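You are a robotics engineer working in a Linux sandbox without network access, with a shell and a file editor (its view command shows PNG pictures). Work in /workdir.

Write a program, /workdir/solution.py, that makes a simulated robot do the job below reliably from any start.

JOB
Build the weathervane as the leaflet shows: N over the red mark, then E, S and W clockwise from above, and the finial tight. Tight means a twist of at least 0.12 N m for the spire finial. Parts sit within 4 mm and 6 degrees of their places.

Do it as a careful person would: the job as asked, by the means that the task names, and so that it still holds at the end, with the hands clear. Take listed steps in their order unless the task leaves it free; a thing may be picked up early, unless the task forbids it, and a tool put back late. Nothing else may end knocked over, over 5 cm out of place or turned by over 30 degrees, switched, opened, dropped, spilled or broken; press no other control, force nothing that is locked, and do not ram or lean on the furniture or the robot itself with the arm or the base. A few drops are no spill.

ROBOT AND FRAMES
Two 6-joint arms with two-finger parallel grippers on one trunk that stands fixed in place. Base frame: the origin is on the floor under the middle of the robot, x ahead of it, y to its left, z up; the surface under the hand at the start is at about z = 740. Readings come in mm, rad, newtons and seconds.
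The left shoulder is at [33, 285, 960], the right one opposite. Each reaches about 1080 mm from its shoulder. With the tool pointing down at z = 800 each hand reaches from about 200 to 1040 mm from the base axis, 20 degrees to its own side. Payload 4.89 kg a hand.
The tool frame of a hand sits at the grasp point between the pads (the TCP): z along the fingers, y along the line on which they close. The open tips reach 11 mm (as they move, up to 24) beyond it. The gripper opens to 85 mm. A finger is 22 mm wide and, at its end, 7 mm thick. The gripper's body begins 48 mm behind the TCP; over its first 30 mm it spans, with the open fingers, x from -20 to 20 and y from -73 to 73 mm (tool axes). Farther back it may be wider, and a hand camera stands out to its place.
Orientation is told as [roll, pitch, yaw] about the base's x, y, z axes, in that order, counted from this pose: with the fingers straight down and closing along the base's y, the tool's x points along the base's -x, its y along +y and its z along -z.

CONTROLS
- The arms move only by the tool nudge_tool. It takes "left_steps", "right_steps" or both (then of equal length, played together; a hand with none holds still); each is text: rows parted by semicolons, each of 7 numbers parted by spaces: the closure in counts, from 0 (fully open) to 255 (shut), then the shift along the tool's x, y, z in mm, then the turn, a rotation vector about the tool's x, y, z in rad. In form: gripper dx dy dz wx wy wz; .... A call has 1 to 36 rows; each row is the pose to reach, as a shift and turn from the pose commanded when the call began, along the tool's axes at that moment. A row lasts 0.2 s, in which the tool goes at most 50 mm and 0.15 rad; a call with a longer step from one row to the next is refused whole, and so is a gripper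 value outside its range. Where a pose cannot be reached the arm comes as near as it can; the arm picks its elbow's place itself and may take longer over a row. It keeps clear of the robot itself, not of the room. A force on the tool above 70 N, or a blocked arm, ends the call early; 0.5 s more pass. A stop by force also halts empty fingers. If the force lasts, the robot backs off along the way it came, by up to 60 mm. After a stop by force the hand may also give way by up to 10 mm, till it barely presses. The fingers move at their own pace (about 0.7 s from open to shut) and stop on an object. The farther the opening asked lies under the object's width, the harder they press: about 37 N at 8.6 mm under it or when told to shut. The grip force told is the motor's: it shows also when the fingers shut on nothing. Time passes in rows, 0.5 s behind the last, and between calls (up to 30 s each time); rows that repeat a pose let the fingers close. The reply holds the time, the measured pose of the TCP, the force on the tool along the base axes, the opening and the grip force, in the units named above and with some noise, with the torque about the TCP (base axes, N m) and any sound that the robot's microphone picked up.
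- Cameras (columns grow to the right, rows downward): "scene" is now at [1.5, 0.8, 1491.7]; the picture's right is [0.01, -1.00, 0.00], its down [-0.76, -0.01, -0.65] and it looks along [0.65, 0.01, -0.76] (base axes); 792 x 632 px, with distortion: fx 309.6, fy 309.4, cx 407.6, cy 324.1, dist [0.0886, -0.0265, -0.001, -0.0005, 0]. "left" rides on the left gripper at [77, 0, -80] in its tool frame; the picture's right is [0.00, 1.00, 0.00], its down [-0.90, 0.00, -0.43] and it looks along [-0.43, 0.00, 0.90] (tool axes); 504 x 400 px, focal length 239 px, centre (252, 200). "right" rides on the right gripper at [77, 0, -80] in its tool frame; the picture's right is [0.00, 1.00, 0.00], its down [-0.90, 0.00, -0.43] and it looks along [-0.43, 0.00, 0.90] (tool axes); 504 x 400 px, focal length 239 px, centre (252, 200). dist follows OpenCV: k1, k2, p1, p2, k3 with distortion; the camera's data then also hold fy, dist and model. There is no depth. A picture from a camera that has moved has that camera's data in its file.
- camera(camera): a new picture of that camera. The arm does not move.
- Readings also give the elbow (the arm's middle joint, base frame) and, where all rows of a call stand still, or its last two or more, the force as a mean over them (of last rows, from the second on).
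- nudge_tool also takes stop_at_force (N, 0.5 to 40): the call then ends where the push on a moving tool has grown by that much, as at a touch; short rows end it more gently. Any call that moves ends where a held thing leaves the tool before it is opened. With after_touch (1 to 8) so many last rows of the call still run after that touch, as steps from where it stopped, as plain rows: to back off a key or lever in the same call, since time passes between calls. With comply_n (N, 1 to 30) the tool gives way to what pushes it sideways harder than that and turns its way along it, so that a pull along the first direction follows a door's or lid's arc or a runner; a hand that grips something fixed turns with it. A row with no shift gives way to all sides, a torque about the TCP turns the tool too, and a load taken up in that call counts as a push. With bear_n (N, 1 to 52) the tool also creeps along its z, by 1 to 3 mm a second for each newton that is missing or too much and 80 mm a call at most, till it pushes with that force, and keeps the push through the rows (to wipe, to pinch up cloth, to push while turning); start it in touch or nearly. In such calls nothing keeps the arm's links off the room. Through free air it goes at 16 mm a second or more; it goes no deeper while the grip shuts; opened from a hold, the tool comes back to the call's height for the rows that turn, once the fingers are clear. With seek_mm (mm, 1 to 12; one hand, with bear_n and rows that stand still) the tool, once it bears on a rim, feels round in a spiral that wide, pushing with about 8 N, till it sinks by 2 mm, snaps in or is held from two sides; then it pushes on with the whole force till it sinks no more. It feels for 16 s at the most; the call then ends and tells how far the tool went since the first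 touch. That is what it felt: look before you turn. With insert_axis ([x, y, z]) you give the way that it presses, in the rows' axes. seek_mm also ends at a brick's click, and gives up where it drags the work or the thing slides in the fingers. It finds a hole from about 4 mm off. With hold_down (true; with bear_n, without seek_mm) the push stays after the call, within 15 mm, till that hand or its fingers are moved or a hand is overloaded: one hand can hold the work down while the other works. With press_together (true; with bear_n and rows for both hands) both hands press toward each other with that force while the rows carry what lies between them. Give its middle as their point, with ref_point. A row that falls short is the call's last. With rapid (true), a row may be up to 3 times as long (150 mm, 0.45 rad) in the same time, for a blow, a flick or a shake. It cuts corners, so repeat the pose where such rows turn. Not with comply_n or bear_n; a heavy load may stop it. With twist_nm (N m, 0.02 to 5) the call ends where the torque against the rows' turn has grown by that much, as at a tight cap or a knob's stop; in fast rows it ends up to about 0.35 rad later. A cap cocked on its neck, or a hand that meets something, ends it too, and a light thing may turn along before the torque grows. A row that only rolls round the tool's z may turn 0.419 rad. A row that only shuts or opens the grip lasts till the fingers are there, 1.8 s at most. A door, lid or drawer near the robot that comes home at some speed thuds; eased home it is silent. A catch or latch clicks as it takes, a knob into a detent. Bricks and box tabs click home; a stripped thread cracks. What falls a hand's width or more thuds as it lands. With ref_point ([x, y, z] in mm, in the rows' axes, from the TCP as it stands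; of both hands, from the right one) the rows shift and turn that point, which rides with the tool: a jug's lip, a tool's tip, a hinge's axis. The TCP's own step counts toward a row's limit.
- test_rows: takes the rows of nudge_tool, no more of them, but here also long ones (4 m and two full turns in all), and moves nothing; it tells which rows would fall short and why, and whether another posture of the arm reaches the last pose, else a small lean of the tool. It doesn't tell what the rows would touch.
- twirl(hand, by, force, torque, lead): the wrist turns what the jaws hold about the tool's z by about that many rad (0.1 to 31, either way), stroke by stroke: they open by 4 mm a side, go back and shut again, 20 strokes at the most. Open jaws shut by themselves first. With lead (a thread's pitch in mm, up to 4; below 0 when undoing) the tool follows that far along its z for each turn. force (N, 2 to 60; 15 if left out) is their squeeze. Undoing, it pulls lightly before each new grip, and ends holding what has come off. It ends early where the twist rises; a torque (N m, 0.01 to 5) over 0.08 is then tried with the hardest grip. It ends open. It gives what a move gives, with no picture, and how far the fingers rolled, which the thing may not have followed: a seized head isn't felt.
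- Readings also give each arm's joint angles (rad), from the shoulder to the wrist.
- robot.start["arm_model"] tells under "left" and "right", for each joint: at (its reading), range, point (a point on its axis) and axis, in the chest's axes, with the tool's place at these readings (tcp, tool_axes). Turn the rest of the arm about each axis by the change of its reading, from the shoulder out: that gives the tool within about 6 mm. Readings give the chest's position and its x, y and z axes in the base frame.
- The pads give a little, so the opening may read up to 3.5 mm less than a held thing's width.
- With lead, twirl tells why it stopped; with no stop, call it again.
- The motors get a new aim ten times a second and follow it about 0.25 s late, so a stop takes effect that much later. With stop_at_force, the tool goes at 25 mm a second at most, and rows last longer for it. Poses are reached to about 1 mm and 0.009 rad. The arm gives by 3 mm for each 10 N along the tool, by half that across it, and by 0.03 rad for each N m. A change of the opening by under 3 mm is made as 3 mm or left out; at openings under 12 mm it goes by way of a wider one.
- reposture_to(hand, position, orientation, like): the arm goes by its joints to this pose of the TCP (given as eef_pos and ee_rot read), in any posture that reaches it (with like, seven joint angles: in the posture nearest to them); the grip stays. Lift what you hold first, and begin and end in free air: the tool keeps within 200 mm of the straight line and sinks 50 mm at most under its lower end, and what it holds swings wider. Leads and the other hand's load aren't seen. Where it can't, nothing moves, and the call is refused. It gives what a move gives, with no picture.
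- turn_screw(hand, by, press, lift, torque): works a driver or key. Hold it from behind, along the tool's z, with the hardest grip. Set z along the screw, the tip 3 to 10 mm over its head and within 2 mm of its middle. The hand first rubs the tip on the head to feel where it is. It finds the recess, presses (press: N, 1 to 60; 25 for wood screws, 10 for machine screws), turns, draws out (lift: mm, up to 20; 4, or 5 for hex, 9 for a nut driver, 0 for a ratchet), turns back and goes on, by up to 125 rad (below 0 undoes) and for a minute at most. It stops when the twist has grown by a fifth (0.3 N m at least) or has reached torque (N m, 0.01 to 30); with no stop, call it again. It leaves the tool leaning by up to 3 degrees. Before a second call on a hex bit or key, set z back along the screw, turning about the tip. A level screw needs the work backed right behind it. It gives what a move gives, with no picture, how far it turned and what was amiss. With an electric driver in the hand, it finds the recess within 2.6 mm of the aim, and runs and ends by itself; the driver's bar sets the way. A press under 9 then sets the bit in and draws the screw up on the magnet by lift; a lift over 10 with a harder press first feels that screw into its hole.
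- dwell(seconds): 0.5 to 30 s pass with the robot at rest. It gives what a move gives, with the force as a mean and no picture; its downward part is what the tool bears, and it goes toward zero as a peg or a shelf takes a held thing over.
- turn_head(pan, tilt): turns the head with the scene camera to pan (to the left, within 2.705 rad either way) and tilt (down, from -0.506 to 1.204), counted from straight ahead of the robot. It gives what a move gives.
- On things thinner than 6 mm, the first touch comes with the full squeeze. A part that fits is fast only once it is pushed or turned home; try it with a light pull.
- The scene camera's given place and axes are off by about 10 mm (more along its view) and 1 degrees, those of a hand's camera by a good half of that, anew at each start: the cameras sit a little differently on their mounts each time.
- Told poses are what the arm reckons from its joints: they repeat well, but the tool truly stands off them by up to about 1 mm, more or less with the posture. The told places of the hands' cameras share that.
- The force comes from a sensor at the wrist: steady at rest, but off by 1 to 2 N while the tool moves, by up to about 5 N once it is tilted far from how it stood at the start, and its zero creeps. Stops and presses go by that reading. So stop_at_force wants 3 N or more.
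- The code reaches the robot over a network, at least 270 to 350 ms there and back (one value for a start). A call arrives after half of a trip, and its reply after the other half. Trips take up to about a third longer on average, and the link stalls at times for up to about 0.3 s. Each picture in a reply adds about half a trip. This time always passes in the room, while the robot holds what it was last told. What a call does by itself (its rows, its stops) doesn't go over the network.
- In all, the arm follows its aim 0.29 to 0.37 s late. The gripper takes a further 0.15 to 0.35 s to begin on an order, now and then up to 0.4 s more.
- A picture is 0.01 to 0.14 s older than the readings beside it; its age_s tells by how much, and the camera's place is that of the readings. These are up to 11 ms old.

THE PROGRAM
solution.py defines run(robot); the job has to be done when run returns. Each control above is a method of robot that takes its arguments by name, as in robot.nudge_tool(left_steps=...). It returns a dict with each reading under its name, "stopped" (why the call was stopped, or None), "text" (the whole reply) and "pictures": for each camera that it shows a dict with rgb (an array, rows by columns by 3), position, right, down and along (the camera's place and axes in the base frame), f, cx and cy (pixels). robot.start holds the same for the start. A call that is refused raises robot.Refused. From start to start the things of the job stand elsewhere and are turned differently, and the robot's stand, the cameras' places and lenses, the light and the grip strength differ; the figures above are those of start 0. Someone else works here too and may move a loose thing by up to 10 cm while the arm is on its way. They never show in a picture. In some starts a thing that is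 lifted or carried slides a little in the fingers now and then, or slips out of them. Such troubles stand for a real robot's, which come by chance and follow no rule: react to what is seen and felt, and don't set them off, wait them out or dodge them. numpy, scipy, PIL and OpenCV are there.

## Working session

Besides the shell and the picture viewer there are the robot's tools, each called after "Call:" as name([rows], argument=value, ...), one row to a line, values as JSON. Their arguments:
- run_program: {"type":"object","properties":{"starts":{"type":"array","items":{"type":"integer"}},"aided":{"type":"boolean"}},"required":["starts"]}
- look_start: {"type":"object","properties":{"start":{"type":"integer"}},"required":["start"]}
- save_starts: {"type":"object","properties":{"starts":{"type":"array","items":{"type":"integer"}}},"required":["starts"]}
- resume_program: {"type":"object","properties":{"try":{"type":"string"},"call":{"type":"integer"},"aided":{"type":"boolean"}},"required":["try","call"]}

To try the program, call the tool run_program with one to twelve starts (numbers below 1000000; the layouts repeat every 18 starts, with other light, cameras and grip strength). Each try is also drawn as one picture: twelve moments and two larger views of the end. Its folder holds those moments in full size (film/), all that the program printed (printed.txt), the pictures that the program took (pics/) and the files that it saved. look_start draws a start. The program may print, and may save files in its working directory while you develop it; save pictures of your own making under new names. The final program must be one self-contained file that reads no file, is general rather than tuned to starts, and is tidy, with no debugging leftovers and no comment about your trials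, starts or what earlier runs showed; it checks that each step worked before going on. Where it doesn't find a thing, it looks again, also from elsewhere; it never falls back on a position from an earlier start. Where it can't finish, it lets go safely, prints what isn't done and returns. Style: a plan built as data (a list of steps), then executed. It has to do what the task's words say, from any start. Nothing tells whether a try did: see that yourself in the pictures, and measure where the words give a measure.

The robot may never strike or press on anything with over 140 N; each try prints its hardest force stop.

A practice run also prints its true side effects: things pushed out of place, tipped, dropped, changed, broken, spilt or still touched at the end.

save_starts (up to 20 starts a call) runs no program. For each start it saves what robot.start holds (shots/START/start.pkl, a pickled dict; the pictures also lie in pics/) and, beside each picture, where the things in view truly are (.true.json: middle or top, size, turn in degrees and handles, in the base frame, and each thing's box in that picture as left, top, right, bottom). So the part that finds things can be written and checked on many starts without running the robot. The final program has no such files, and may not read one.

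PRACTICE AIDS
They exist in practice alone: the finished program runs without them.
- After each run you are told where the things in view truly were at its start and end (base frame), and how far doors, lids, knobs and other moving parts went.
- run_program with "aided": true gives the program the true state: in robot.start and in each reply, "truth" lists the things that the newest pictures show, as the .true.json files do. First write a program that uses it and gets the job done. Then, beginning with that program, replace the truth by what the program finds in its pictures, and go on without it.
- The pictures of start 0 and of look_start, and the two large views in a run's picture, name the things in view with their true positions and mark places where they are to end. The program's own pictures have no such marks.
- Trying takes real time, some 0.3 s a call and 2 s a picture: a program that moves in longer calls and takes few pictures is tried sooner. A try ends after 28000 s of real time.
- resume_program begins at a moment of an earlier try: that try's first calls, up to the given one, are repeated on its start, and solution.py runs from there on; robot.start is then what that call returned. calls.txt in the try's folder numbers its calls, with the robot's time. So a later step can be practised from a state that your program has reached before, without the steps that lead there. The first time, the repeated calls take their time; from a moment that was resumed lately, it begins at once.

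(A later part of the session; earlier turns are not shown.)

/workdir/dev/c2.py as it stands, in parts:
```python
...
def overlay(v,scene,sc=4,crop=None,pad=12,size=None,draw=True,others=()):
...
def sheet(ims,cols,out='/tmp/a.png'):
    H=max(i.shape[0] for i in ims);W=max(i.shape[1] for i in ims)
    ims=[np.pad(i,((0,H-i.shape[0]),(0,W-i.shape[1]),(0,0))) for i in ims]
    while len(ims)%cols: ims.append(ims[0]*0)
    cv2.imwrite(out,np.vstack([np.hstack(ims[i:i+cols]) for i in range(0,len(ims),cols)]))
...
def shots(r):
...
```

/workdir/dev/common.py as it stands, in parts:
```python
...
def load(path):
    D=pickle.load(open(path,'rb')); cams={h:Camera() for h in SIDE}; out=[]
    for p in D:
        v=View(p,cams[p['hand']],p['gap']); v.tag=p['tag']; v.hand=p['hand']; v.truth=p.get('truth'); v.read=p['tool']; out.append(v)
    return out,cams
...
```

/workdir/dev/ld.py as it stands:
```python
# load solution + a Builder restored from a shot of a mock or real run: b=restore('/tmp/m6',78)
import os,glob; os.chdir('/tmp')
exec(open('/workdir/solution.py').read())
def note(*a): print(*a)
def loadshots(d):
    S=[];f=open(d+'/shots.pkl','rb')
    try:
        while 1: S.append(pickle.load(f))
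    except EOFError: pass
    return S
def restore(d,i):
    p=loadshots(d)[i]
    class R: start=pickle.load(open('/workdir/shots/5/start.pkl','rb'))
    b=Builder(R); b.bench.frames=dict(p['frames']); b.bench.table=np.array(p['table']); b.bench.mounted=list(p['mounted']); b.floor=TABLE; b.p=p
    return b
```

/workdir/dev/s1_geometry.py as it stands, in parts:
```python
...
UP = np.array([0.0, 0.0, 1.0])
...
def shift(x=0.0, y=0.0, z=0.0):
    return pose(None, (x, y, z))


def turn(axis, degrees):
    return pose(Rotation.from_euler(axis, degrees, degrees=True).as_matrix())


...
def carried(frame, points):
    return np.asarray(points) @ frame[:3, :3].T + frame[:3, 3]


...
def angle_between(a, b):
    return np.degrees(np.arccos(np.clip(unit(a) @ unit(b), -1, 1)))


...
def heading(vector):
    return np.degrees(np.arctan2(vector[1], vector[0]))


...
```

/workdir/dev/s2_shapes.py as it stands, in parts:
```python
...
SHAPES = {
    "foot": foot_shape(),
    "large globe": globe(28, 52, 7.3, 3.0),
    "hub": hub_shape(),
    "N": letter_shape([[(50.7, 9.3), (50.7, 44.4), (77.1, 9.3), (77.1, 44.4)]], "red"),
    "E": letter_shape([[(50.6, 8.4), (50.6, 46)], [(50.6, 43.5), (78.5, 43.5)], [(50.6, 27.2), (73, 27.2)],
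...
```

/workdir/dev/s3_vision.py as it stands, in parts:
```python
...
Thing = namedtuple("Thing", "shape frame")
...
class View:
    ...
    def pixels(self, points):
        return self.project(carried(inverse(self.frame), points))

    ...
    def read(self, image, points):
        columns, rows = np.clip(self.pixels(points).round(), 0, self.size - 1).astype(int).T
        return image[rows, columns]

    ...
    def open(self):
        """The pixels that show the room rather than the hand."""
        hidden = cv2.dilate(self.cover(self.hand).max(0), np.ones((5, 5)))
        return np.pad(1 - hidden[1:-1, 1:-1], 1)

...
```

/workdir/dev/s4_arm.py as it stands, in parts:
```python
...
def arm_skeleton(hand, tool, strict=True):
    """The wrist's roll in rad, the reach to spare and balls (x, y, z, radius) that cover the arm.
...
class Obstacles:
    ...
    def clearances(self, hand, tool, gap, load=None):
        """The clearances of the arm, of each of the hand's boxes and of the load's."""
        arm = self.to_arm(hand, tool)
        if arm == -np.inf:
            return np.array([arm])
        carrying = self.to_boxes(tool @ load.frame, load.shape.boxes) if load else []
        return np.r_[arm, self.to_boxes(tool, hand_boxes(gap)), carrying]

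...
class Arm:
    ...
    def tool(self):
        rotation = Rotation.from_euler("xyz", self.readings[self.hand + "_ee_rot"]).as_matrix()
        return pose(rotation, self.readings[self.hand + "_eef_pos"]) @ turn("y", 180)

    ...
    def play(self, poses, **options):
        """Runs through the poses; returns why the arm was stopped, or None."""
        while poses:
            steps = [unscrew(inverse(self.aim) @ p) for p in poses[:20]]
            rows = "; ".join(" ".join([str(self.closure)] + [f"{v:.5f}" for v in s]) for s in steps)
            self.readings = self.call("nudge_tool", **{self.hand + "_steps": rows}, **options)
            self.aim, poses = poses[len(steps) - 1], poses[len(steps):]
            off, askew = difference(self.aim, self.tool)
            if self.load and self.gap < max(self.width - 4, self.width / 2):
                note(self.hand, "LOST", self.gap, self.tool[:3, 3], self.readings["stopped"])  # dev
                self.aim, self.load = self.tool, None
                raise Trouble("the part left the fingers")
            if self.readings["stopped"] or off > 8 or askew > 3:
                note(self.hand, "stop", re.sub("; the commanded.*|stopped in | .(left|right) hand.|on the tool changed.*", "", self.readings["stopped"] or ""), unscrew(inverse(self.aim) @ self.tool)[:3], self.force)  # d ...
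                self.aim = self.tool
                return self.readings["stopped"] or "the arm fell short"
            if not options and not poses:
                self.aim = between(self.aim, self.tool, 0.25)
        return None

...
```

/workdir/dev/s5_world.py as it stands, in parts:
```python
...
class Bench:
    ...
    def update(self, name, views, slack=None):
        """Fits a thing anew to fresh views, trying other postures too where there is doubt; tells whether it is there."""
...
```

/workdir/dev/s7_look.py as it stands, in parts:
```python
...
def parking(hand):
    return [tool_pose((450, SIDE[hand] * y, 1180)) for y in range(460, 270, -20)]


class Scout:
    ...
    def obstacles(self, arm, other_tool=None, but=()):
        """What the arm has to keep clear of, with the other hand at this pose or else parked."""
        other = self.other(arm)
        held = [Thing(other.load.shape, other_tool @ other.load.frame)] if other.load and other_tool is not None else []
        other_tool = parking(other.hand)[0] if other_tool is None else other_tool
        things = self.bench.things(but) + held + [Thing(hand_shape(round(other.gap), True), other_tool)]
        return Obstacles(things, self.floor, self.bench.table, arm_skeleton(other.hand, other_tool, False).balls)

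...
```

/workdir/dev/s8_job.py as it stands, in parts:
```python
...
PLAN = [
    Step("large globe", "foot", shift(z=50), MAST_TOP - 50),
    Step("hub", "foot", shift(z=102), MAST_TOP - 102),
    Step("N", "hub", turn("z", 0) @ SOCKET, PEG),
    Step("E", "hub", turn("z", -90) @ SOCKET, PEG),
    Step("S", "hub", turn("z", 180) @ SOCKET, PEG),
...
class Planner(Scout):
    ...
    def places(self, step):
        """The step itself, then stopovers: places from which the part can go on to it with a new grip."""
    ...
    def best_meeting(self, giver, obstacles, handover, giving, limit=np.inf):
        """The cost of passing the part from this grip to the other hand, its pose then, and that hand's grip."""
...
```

View /workdir/runs/020_start7/film.png

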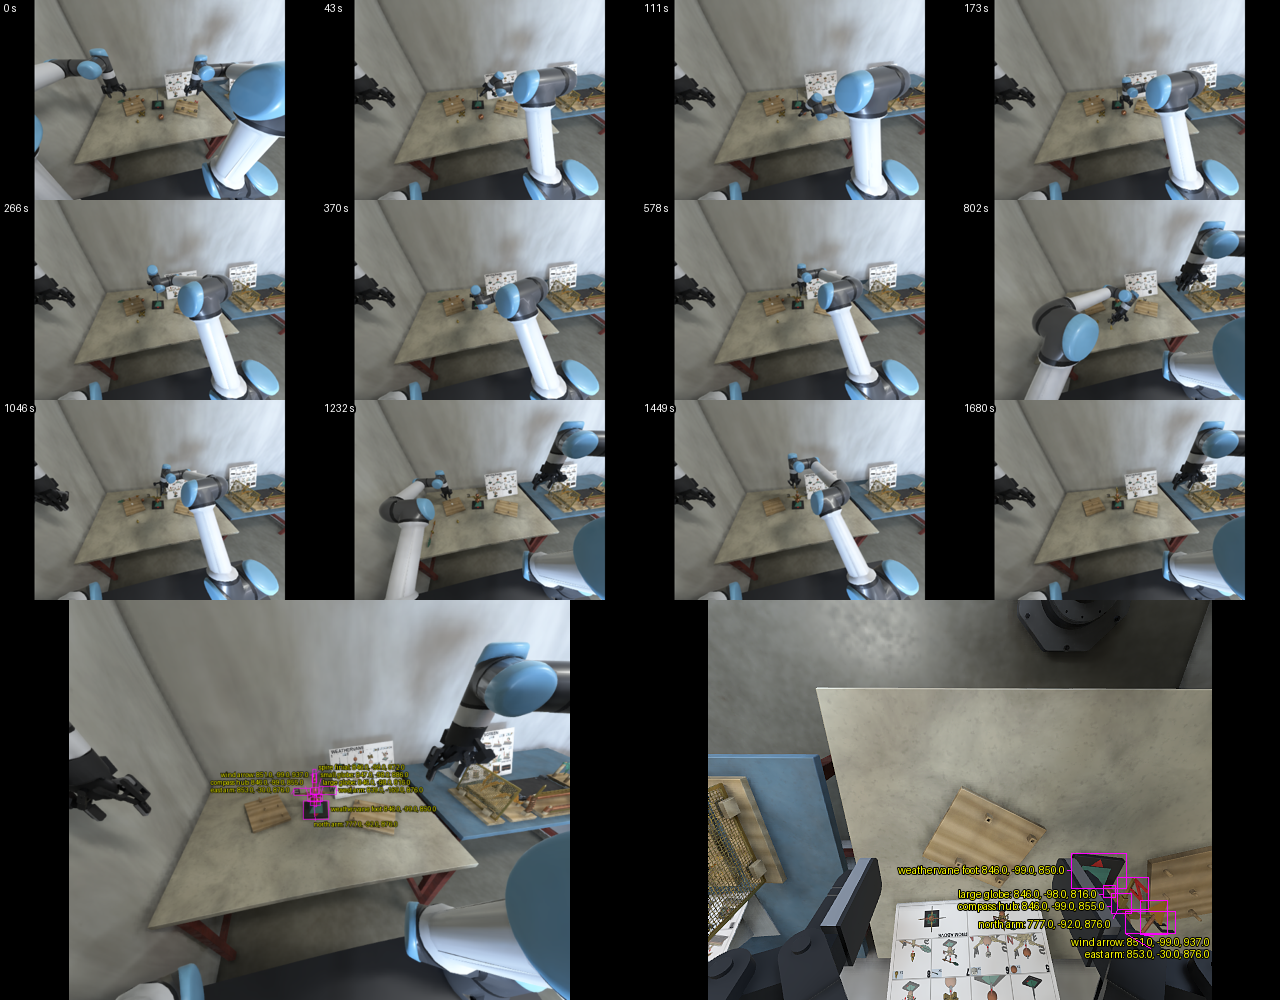

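```bash
cd /workdir && grep -vE "check|  other|letter \[|before|final|\] hub hub|\] gap|\] load|bore|update 1" runs/020_start7/log.txt | tail -n +14 | cut -c1-135 | sed 's/stopped in row.*hand)://; s/; the commanded.*//' | awk '!/probe/ || NR%3==0'
```

```text
[17] find ['finial'] [0.8] ['finial d[-0.1  1.2  0.6] tilt 1/0 yaw 0.0']
[17] find ['ring'] [0.8] ['ring d[-0.4 -0.1  0.2] tilt 4/0 yaw 0.0']
[19] update 2 0.00 [1.6 0.4] large globe d[-50.   37.    0.4] tilt 4/0 yaw 0.0
[21] update 2 0.00 [0.4 0.2] large globe d[-51.1  38.1  -0.4] tilt 4/0 yaw 0.0
[21] TROUBLE the large globe is not where it was
[27] find ['large globe'] [0.8] ['large globe d[-0.6 -0.4 -0. ] tilt 3/0 yaw 0.0']
[29] update 2 0.84 [1. 1.] large globe d[-0.2  0.5  0.1] tilt 3/0 yaw 0.0
[29] update 2 0.84 [0.6 1.2] large globe d[-0.2  0.5  0. ] tilt 3/0 yaw 0.0
[29] move large globe right 10.85 4 slant 44
[31] put direct [0. 0.]
[31] right LOST 3.20 [ 771.8 -141.4  956.9]  the held thing left the tool
[31] TROUBLE the part left the fingers
[37] find ['large globe'] [0.8] ['large globe d[-0.5  0.3  0. ] tilt 102/0 yaw 0.0']
[39] update 2 0.71 [1.5 3.4] large globe d[-0.2  0.7  0.1] tilt 104/0 yaw 0.0
[39] update 2 0.82 [0.4 2.5] large globe d[-0.3  0.6  0.1] tilt 177/0 yaw 0.0
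[39] move large globe right 12.82 3 slant 37
[41] put direct [0. 0.]
[42] lower False [ 2.4 -1.5  5.2] [0.6 0.1 0.3]
[44] update 2 0.60 [0.5 0.9] large globe d[-0.2  0.  -0. ] tilt 1/0 yaw 0.0
[46] update 2 0.83 [0.8 1.3] hub d[-0.3  0.1  0.4] tilt 1/0 yaw -0.1
[46] move hub right 23.75 11 slant 42
[48] put direct [0. 0.]
[49] lower False [ 0.  -0.5  5.5] [0.4 0.  0.4]
[51] update 2 0.71 [0.8 1.3] hub d[-1.   0.7  0.4] tilt 1/0 yaw -0.3
[53] update 2 0.81 [1.8 0.9] N d[-0.4  0.1  0.4] tilt 1/2 yaw -0.4
[53] move N right 33.90 5 slant 12
[55] put direct [0. 0.]
[56] lower False [-2.3 -0.6  6.9] [-0.2 -0.1  1.2]
[58] update 2 0.85 [0.6 2.7] N d[-0.   1.  -0.1] tilt 3/3 yaw -0.2
[60] update 2 0.83 [2.1 2. ] E d[0.1 0.6 0.3] tilt 2/2 yaw -0.0
[60] move E right 34.00 0 slant 0
[62] put direct [0. 0.]
[63] lower False [-1.2 -0.6  7.2] [0.2 0.2 1.2]
[65] update 2 0.91 [1.3 2.6] E d[-0.1  0.5  0.3] tilt 3/3 yaw 0.2
[67] update 2 0.75 [1.6 1.5] S d[-0.3  0.3  0.3] tilt 2/2 yaw 0.2
[67] move S right 32.44 0 slant 0
[69] put direct [0. 0.]
[70]   slid 0.66 [-6.3  0.2 11.6  0.2 -4.2 -0.1]
[70] put STOPOVER [ 0. 32. 20.] 90 0 [1.3 0. ]
[71] right stop row 10: the force  [  1.1   0.8 -15.2] [-0.2  0.7  0.9]
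[71] lower True [1.2 1.  2.3] [ 0.6 -0.1 12.8]
[71] right stop row 6: the force  [  0.9   0.6 -16.4] [-0.7  0.5  0.9]
[71] lower True [0.7 0.8 2.3] [ 0.4 -0.4 12.4]
[71] MISS
[71] put STOPOVER [ 0. 32. 20.] 90 0 [-1.3  0. ]
[72] right stop row 10: the force  [  1.2   0.8 -15.2] [-0.6 -0.5  1.3]
[72] lower True [-0.3 -1.1  2.2] [ 0.6  0.1 12.7]
[72] right stop row 5: the force  [  1.4   0.5 -16.6] [-1.1  0.2  2.5]
[72] lower True [-0.8 -0.4  3.4] [ 0.3  0.2 12.7]
[72] MISS
[72] put STOPOVER [ 0. 32. 20.] 90 0 [0. 1.]
[73] right stop row 10: the force  [  1.1   0.5 -15.3] [-1.4  0.9  1.2]
[73] lower True [-0.5  1.3  2.3] [ 0.3  0.2 12.9]
[73] right stop row 5: the force  [  0.8   0.7 -16.6] [-0.9  0.3  0.6]
[73] lower True [0.  0.7 1.7] [ 0.4 -0.2 12.7]
[73] MISS
[73] put STOPOVER [ 0. 32. 20.] 90 0 [ 0. -1.]
[74] right LOST 0.00 [ 839.3 -133.8  911.5]  the held thing left the tool
[74] TROUBLE the part left the fingers
[80] find ['S'] [0.6] ['S d[-1.1  0.2  0.3] tilt 88/90 yaw 0.4']
[82] update 2 0.77 [1.  2.4] S d[-0.7  1.  -0.4] tilt 90/90 yaw 0.5
[82] move S right 88.59 34 slant 90
[84] put STOPOVER [560. 340. 746.] 0 90 [ 0. -1.]
[85] lower False [-0.1 -1.3  3.9] [-0.6 -0.2 -1.5]
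[87] update 2 0.68 [1.3 2.9] S d[ 0.2  0.1 -0.6] tilt 90/90 yaw -0.1
[87] move S left 68.34 14 slant 90
[90] HANDOVER [464.   -4.2 842.3] S d[-0.5 -1.1  1.1] tilt 45/45 yaw 2.8
[90] no way right [442.3  46.3 901.8]
[90] TROUBLE the right hand has no way to its grip
[92]   slid 0.91 [ 1.3 -0.   2.1 -0.  -5.5  0. ]
[97] HANDOVER [463.9  -3.  841.2] S d[-0.6 -1.4  0.3] tilt 45/45 yaw 1.1
[97] no way right [447.9  49.1 901.1]
[97] TROUBLE the right hand has no way to its grip
[104] HANDOVER [464.5  -2.5 841.6] S d[ 0.2 -0.1 -0.7] tilt 45/45 yaw 4.3
[104] no way right [448.4  49.7 901.4]
[104] TROUBLE the right hand has no way to its grip
[111] HANDOVER [463.9  -3.1 842.4] S d[-0.5 -0.5  0.4] tilt 45/45 yaw 3.8
[111] no way right [448.4  49.3 902.1]
[111] TROUBLE the right hand has no way to its grip
[118] HANDOVER [464.6  -3.1 841.6] S d[-0.1 -0.9  0.9] tilt 45/45 yaw 3.3
[118] no way right [448.8  49.1 901.4]
[118] TROUBLE the right hand has no way to its grip
[119] left LOST 0.00 [ 563.8  325.2 1149.3]  the held thing left the tool
[119] TROUBLE the part left the fingers
[125] find ['S'] [0.7] ['S d[-1.   1.   1.2] tilt 91/90 yaw -0.8']
[127] update 2 0.74 [3.5 2.9] S d[-0.7  0.4 -0.4] tilt 90/90 yaw 0.4
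[127] move S left 64.67 27 slant 90
[130] HANDOVER [464.7  -5.3 843.4] S d[0.4 0.2 0.3] tilt 45/45 yaw 0.4
[131] put direct [0. 0.]
[132] lower False [-1.3 -1.   5.9] [-0.   0.6  0.8]
[134] update 2 0.82 [1.3 2.4] S d[0.2 0.9 0.1] tilt 2/2 yaw -0.3
[136] update 2 0.78 [1.2 0.6] W d[-0.4  0.6  0.1] tilt 2/2 yaw 0.1
[136] move W right 31.63 1 slant 12
[138] put direct [0. 0.]
[139] lower False [-1.1 -1.4  5. ] [ 0.4 -0.1  0.2]
[141] update 2 0.86 [0.6 2.8] W d[-0.2  0.6  0. ] tilt 2/2 yaw -0.0
[143] update 2 0.84 [1.8 0.4] small globe d[-0.4  0.6 -0.4] tilt 5/0 yaw 0.0
[144] update 3 0.79 [1.2 3.6] small globe d[-0.4  0.6 -0.4] tilt 5/0 yaw 0.0
[146] update 2 0.66 [1.2 1.6] arrow d[ 0.1 -0.4 -1.5] tilt 2/2 yaw 0.3
[146] move arrow left 20.93 1 slant 15
[148] put STOPOVER [560. 340. 740.] 0 0 [0. 0.]
[149] lower False [ 1.4 -0.5  5. ] [ 0.3  0.  -0.3]
[151] update 2 0.65 [2.9 1.3] arrow d[ 0.3  0.5 -1.9] tilt 1/1 yaw -0.6
[153] update 2 0.76 [1.  1.8] small globe d[-0.2  0.2 -0.8] tilt 2/0 yaw 0.0
[153] update 2 0.73 [1.3 3.4] small globe d[-0.1  0.2 -0.8] tilt 5/0 yaw 0.0
[153] move small globe left 37.49 2 slant 30
[155] put direct [0. 0.]
[156] lower False [-0.4 -3.   4.5] [ 0.6 -0.3  0.1]
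[158] update 2 0.72 [1.2 1.6] small globe d[-0.4 -0.7 -0.7] tilt 2/0 yaw 0.0
[160] update 2 0.64 [0.8 2.6] ring d[-0.4 -0.5 -0.3] tilt 2/0 yaw 0.0
[160] move ring left 26.22 1 slant 20
[162] put direct [0. 0.]
[163] lower False [-0.5 -0.9  4.1] [ 0.4 -0.4  0.1]
[165] update 2 0.91 [0.3 1.1] ring d[-0.3 -0.8 -0.1] tilt 1/0 yaw 0.0
[167] update 2 0.67 [1.1 0.8] arrow d[ 0.1  0.7 -1.3] tilt 1/1 yaw -0.6
[167] move arrow right 45.18 15 slant 0
[168] right LOST 0.00 [562.3 340.9 811.6]  the held thing left the tool
[168] TROUBLE the part left the fingers
[174] find ['arrow'] [0.4] ['arrow d[0.5 0.8 0.2] tilt 1/1 yaw 0.8']
[176] update 2 0.69 [2.1 1.5] arrow d[ 0.4  0.5 -1.9] tilt 1/1 yaw 0.2
[176] move arrow left 45.49 4 slant 30
[178] put direct [0. 0.]
[179] lower False [0.9 2.8 8.1] [0.8 0.1 2.3]
[181] update 2 0.58 [1.4 2.2] arrow d[-0.1 -0.3 -1.6] tilt 2/1 yaw -0.2
[183] update 2 0.89 [0.6 1. ] finial d[0.1 1.  0.1] tilt 1/0 yaw 0.0
[183] move finial right 38.59 0 slant 0
[185] put direct [0. 0.]
[186] right stop row 9: the force  [-0.4  0.3 -9.5] [-1.1  0.3  1. ]
[186] lower True [-0.9 -0.5  0.5] [0.3 0.3 7. ]
[186] twirl 12 None 12.01 [845.3 -99.  980.3] [ 0.1  0.  -0.4] 34.50
[186] twirl 12 None 12.01 [846.1 -98.2 977.9] [-0.6  0.4  0.5] 34.50
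[186] twirl 12 None 12.01 [846.  -98.4 975.9] [-0.9 -0.4  0. ] 34.50
[186] twirl 12 the twist at the wrist rose to the torque asked for 1.43 [846.  -98.6 975.9] [-0.6  0.7 -0.5] 34.50
[186] twirl 12 the twist at the wrist rose to the torque asked for 0.00 [845.9 -98.6 975.9] [-0.7  0.5  0.1] 34.50
[186] probe gap 22.00 torque0 -0.01 shut -0.03
[186] probe 3 roll deg 0.52 torque x100 -28.03
[186] probe 6 roll deg 1.32 torque x100 -25.16
[186] probe 9 roll deg 2.41 torque x100 -24.11
[188] update 2 0.93 [0.6 0.7] finial d[0.5 0.5 0.7] tilt 1/0 yaw 0.0
[190] update 2 0.71 [0.1 0. ] foot d[-0.1  0.6 -0.3] tilt 0/0 yaw -0.5
[190] update 2 0.88 [1.4 1.9] N d[0.3 0.5 0.1] tilt 1/2 yaw 0.1
[190] update 2 0.89 [1.1 2. ] E d[ 0.2  0.3 -0.5] tilt 2/2 yaw 0.2
[190] update 2 0.75 [0.7 2.9] S d[ 0.6  0.5 -0.4] tilt 2/2 yaw 0.2
[190] update 2 0.83 [0.8 3. ] W d[-0.   0.2 -0.2] tilt 2/2 yaw 0.2
```

```bash
cd /workdir/dev && grep -E "^\[(6[89]|7[0-4])\] (load|  slid|gap|hub)" ../runs/020_start7/log.txt | cut -c1-120; grep -E "^\[(60|70|80)\]" ../runs/020_start24/log.txt | grep -E " S |find" | cut -c1-120; cat > t1.py <<'E'
exec(open('c2.py').read())
S=shots('020_start7'); ims=[]
for i in (69,70,72):
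    v=S[i]; ld=S[i+1].p['load']; t=v.p['truth']['south arm']; f=v.tool@ld; P=SHAPES['S'].points
    print(i,'est-truth',carried(f,(P.min(0)+P.max(0))/2)-t['centre'],angle_between(f[:3,2],UP),t['tilt'],heading(f[:3,0]),t['yaw'],ld[:3,3])
    ims.append(overlay(v,[(SHAPES['S'],f)],crop=(150,120,360,400),sc=2))
S=shots('020_start24')
for i in (55,56,57,58,59,60):
    v=S[i]; f=S[61].frames['S']; p=v.pixels(f[:3,3])
    if (p>0).all() and (p<v.size).all(): ims.append(overlay(v,[(SHAPES['S'],f)],size=420,pad=50))
print(f[:3,3])
sheet(ims,3)
E
python t1.py
```

```text
[68] gap 11.90 [-0.3  0.3 -0.2  0.2  0.   0. ] [-1.4  0.5  0. ]
[69] load 0.62 [ 2.2  0.4  1.1  0.2 -0.3 -0.3]
[70] load 0.60 [ 0.2  0.1  0.1  0.1 -0.1 -0. ]
[70]   slid 0.66 [-6.3  0.2 11.6  0.2 -4.2 -0.1]
[70] hub hub d[0.2 1.2 0.1] tilt 1/2 yaw -0.2
[71] load 0.80 [ 0.1  0.1 -0.3  0.1 -0.1  0.1]
[71] hub hub d[0.3 0.3 0.1] tilt 1/2 yaw -0.5
[72] load 0.75 [ 0.1  0.1 -0.2  0.   0.1  0. ]
[72] hub hub d[0.4 0.  0.1] tilt 1/1 yaw -0.4
[73] load 0.68 [ 0.   0.1 -0.2  0.1  0.2  0. ]
[73] hub hub d[ 0.4 -0.2  0.1] tilt 1/1 yaw 0.9
[74] load 0.69 [-0.1  0.  -0.2  0.   0.6  0.1]
[74] hub hub d[0.3 0.  0.1] tilt 1/1 yaw -0.3
[60] find ['S'] [0.7] ['S d[-413.2  337.3  -46. ] tilt 97/58 yaw -110.7']
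[70] check 0.41 S d[-413.2  336.8  -46. ] tilt 97/58 yaw -109.3
[80] check 0.00 S d[-413.2  337.3  -46. ] tilt 97/58 yaw -110.7
[80] find ['S'] [0.6] ['S d[-0.8 -0.3  1.1] tilt 60/58 yaw 0.2']
69 est-truth [1.34 3.32 7.5 ] 1.3100493431257478 3 -118.06076617368485 -118.0 [ 9.56 -0.13 26.88]
70 est-truth [ 2.61  0.57 -2.54] 4.535284107853744 2 -7.433082843621636 -8.0 [ 1.93  0.06 39.16]
72 est-truth [-0.19 -2.57 -2.69] 0.46437954018095773 6 -97.41360352333089 -98.0 [ 2.1   0.21 38.68]
[273.45 169.72 766.45]
```

View /tmp/a.png

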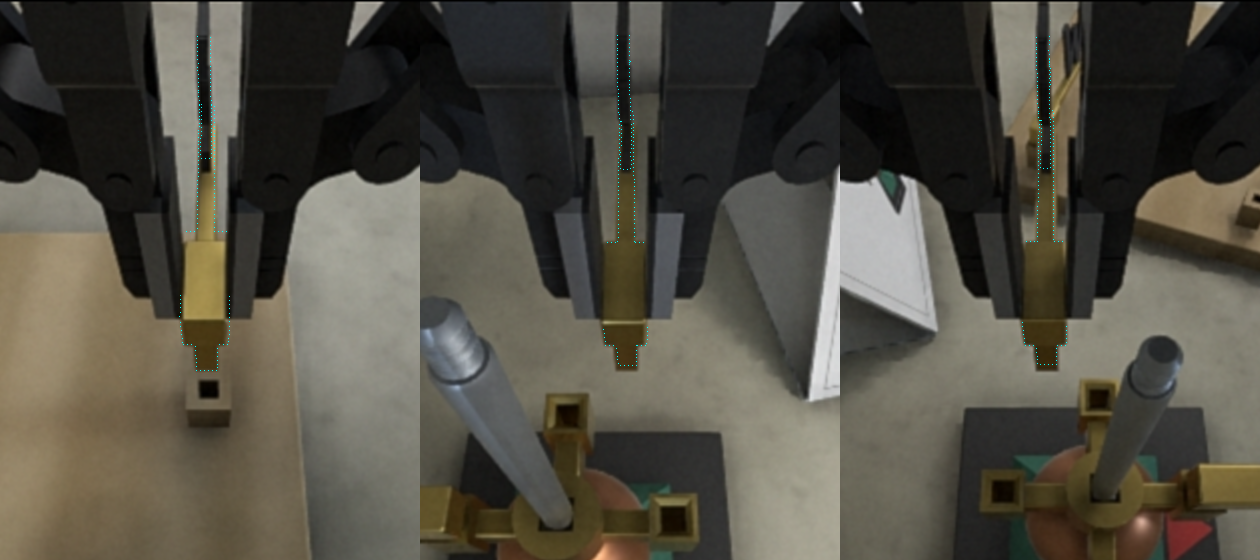

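```bash
cd /workdir/dev && cat >> ld.py <<'E'
def setarm(arm,tool,gap,load=None):
    arm.readings=dict(arm.readings); arm.readings.update({arm.hand+'_eef_pos':tool[:3,3],arm.hand+'_ee_rot':Rotation.from_matrix((tool@turn('y',180))[:3,:3]).as_euler('xyz'),arm.hand+'_finger_gap':gap}); arm.aim=tool; arm.load=load; arm.width=gap
E
cat > t1.py <<'E'
exec(open('/workdir/dev/ld.py').read())
S=loadshots('/workdir/runs/020_start7'); b=restore('/workdir/runs/020_start7',90); L,R=b.arms
setarm(L,S[90]['tool'],6,Thing(SHAPES['S'],S[91]['load'] if S[91]['load'] is not None else S[90]['load'])); setarm(R,parking('right')[0],24)
st=PLAN[4]
ho=[p for p in islice(b.places(st),14) if isinstance(p,Handover)][0]
c,f,g=b.best_meeting(L,b.obstacles(L),ho,L.grip); print(c,f[:3,3],g.cost)
f=L.tool@L.load.frame; goal=f@g.tool@shift(z=-55); print(goal,L.tool)
ob=b.obstacles(R,L.tool)
for back in (0,25,55,100,150): print(back,ob.clearances('right',f@g.tool@shift(z=-back),24,None).round())
for h in (950,1020,1090,1160): print(h,ob.clearances('right',shift(z=h-goal[2,3])@goal,24,None).round())
print(arm_skeleton('right',goal).roll)
E
python t1.py
```

```text
3.8079648024187627 [464.1  -4.3 842.7] 0.0
[[ -0.9   0.2   0.3 442.3]
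 [ -0.1   0.8  -0.6  46.3]
 [ -0.4  -0.6  -0.7 901.8]
 [  0.    0.    0.    1. ]] [[ -0.9  -0.3  -0.3 501. ]
 [ -0.5   0.6   0.6 -13.8]
 [ -0.    0.7  -0.7 877.6]
 [  0.    0.    0.    1. ]]
0 [19. 25. 25. 25. 25. 25. 25.  6.  6. 25. 25. 25.  6.  6. 16. 19. 19.]
25 [ 3. 25. 25. 25. 25. 25. 25. 17. 21. 25. 25. 25. 12. 17. 25. 25. 25.]
55 [-19.  25.  25.  25.  25.  25.  25.  25.  25.  25.  25.  25.  25.  25.  25.  25.  25.]
100 [-49.  25.  25.  25.  25.  25.  25.  25.  25.  25.  25.  25.  25.  25.  25.  25.  25.]
150 [-88.  25.  25.  25.  25.  25.  25.  25.  25.  25.  25.  25.  25.  25.  25.  25.  25.]
950 [-50.  25.  25.  25.  25.  25.  25.  25.  25.  25.  25.  25.  25.  25.  25.  25.  25.]
1020 [-91.  25.  25.  25.  25.  25.  25.  25.  25.  25.  25.  25.  25.  25.  25.  25.  25.]
1090 [-101.   25.   25.   25.   25.   25.   25.   25.   25.   25.   25.   25.   25.   25.   25.   25.   25.]
1160 [-102.   25.   25.   25.   25.   25.   25.   25.   25.   25.   25.   25.   25.   25.   25.   25.   25.]
1.1062183823578582
```

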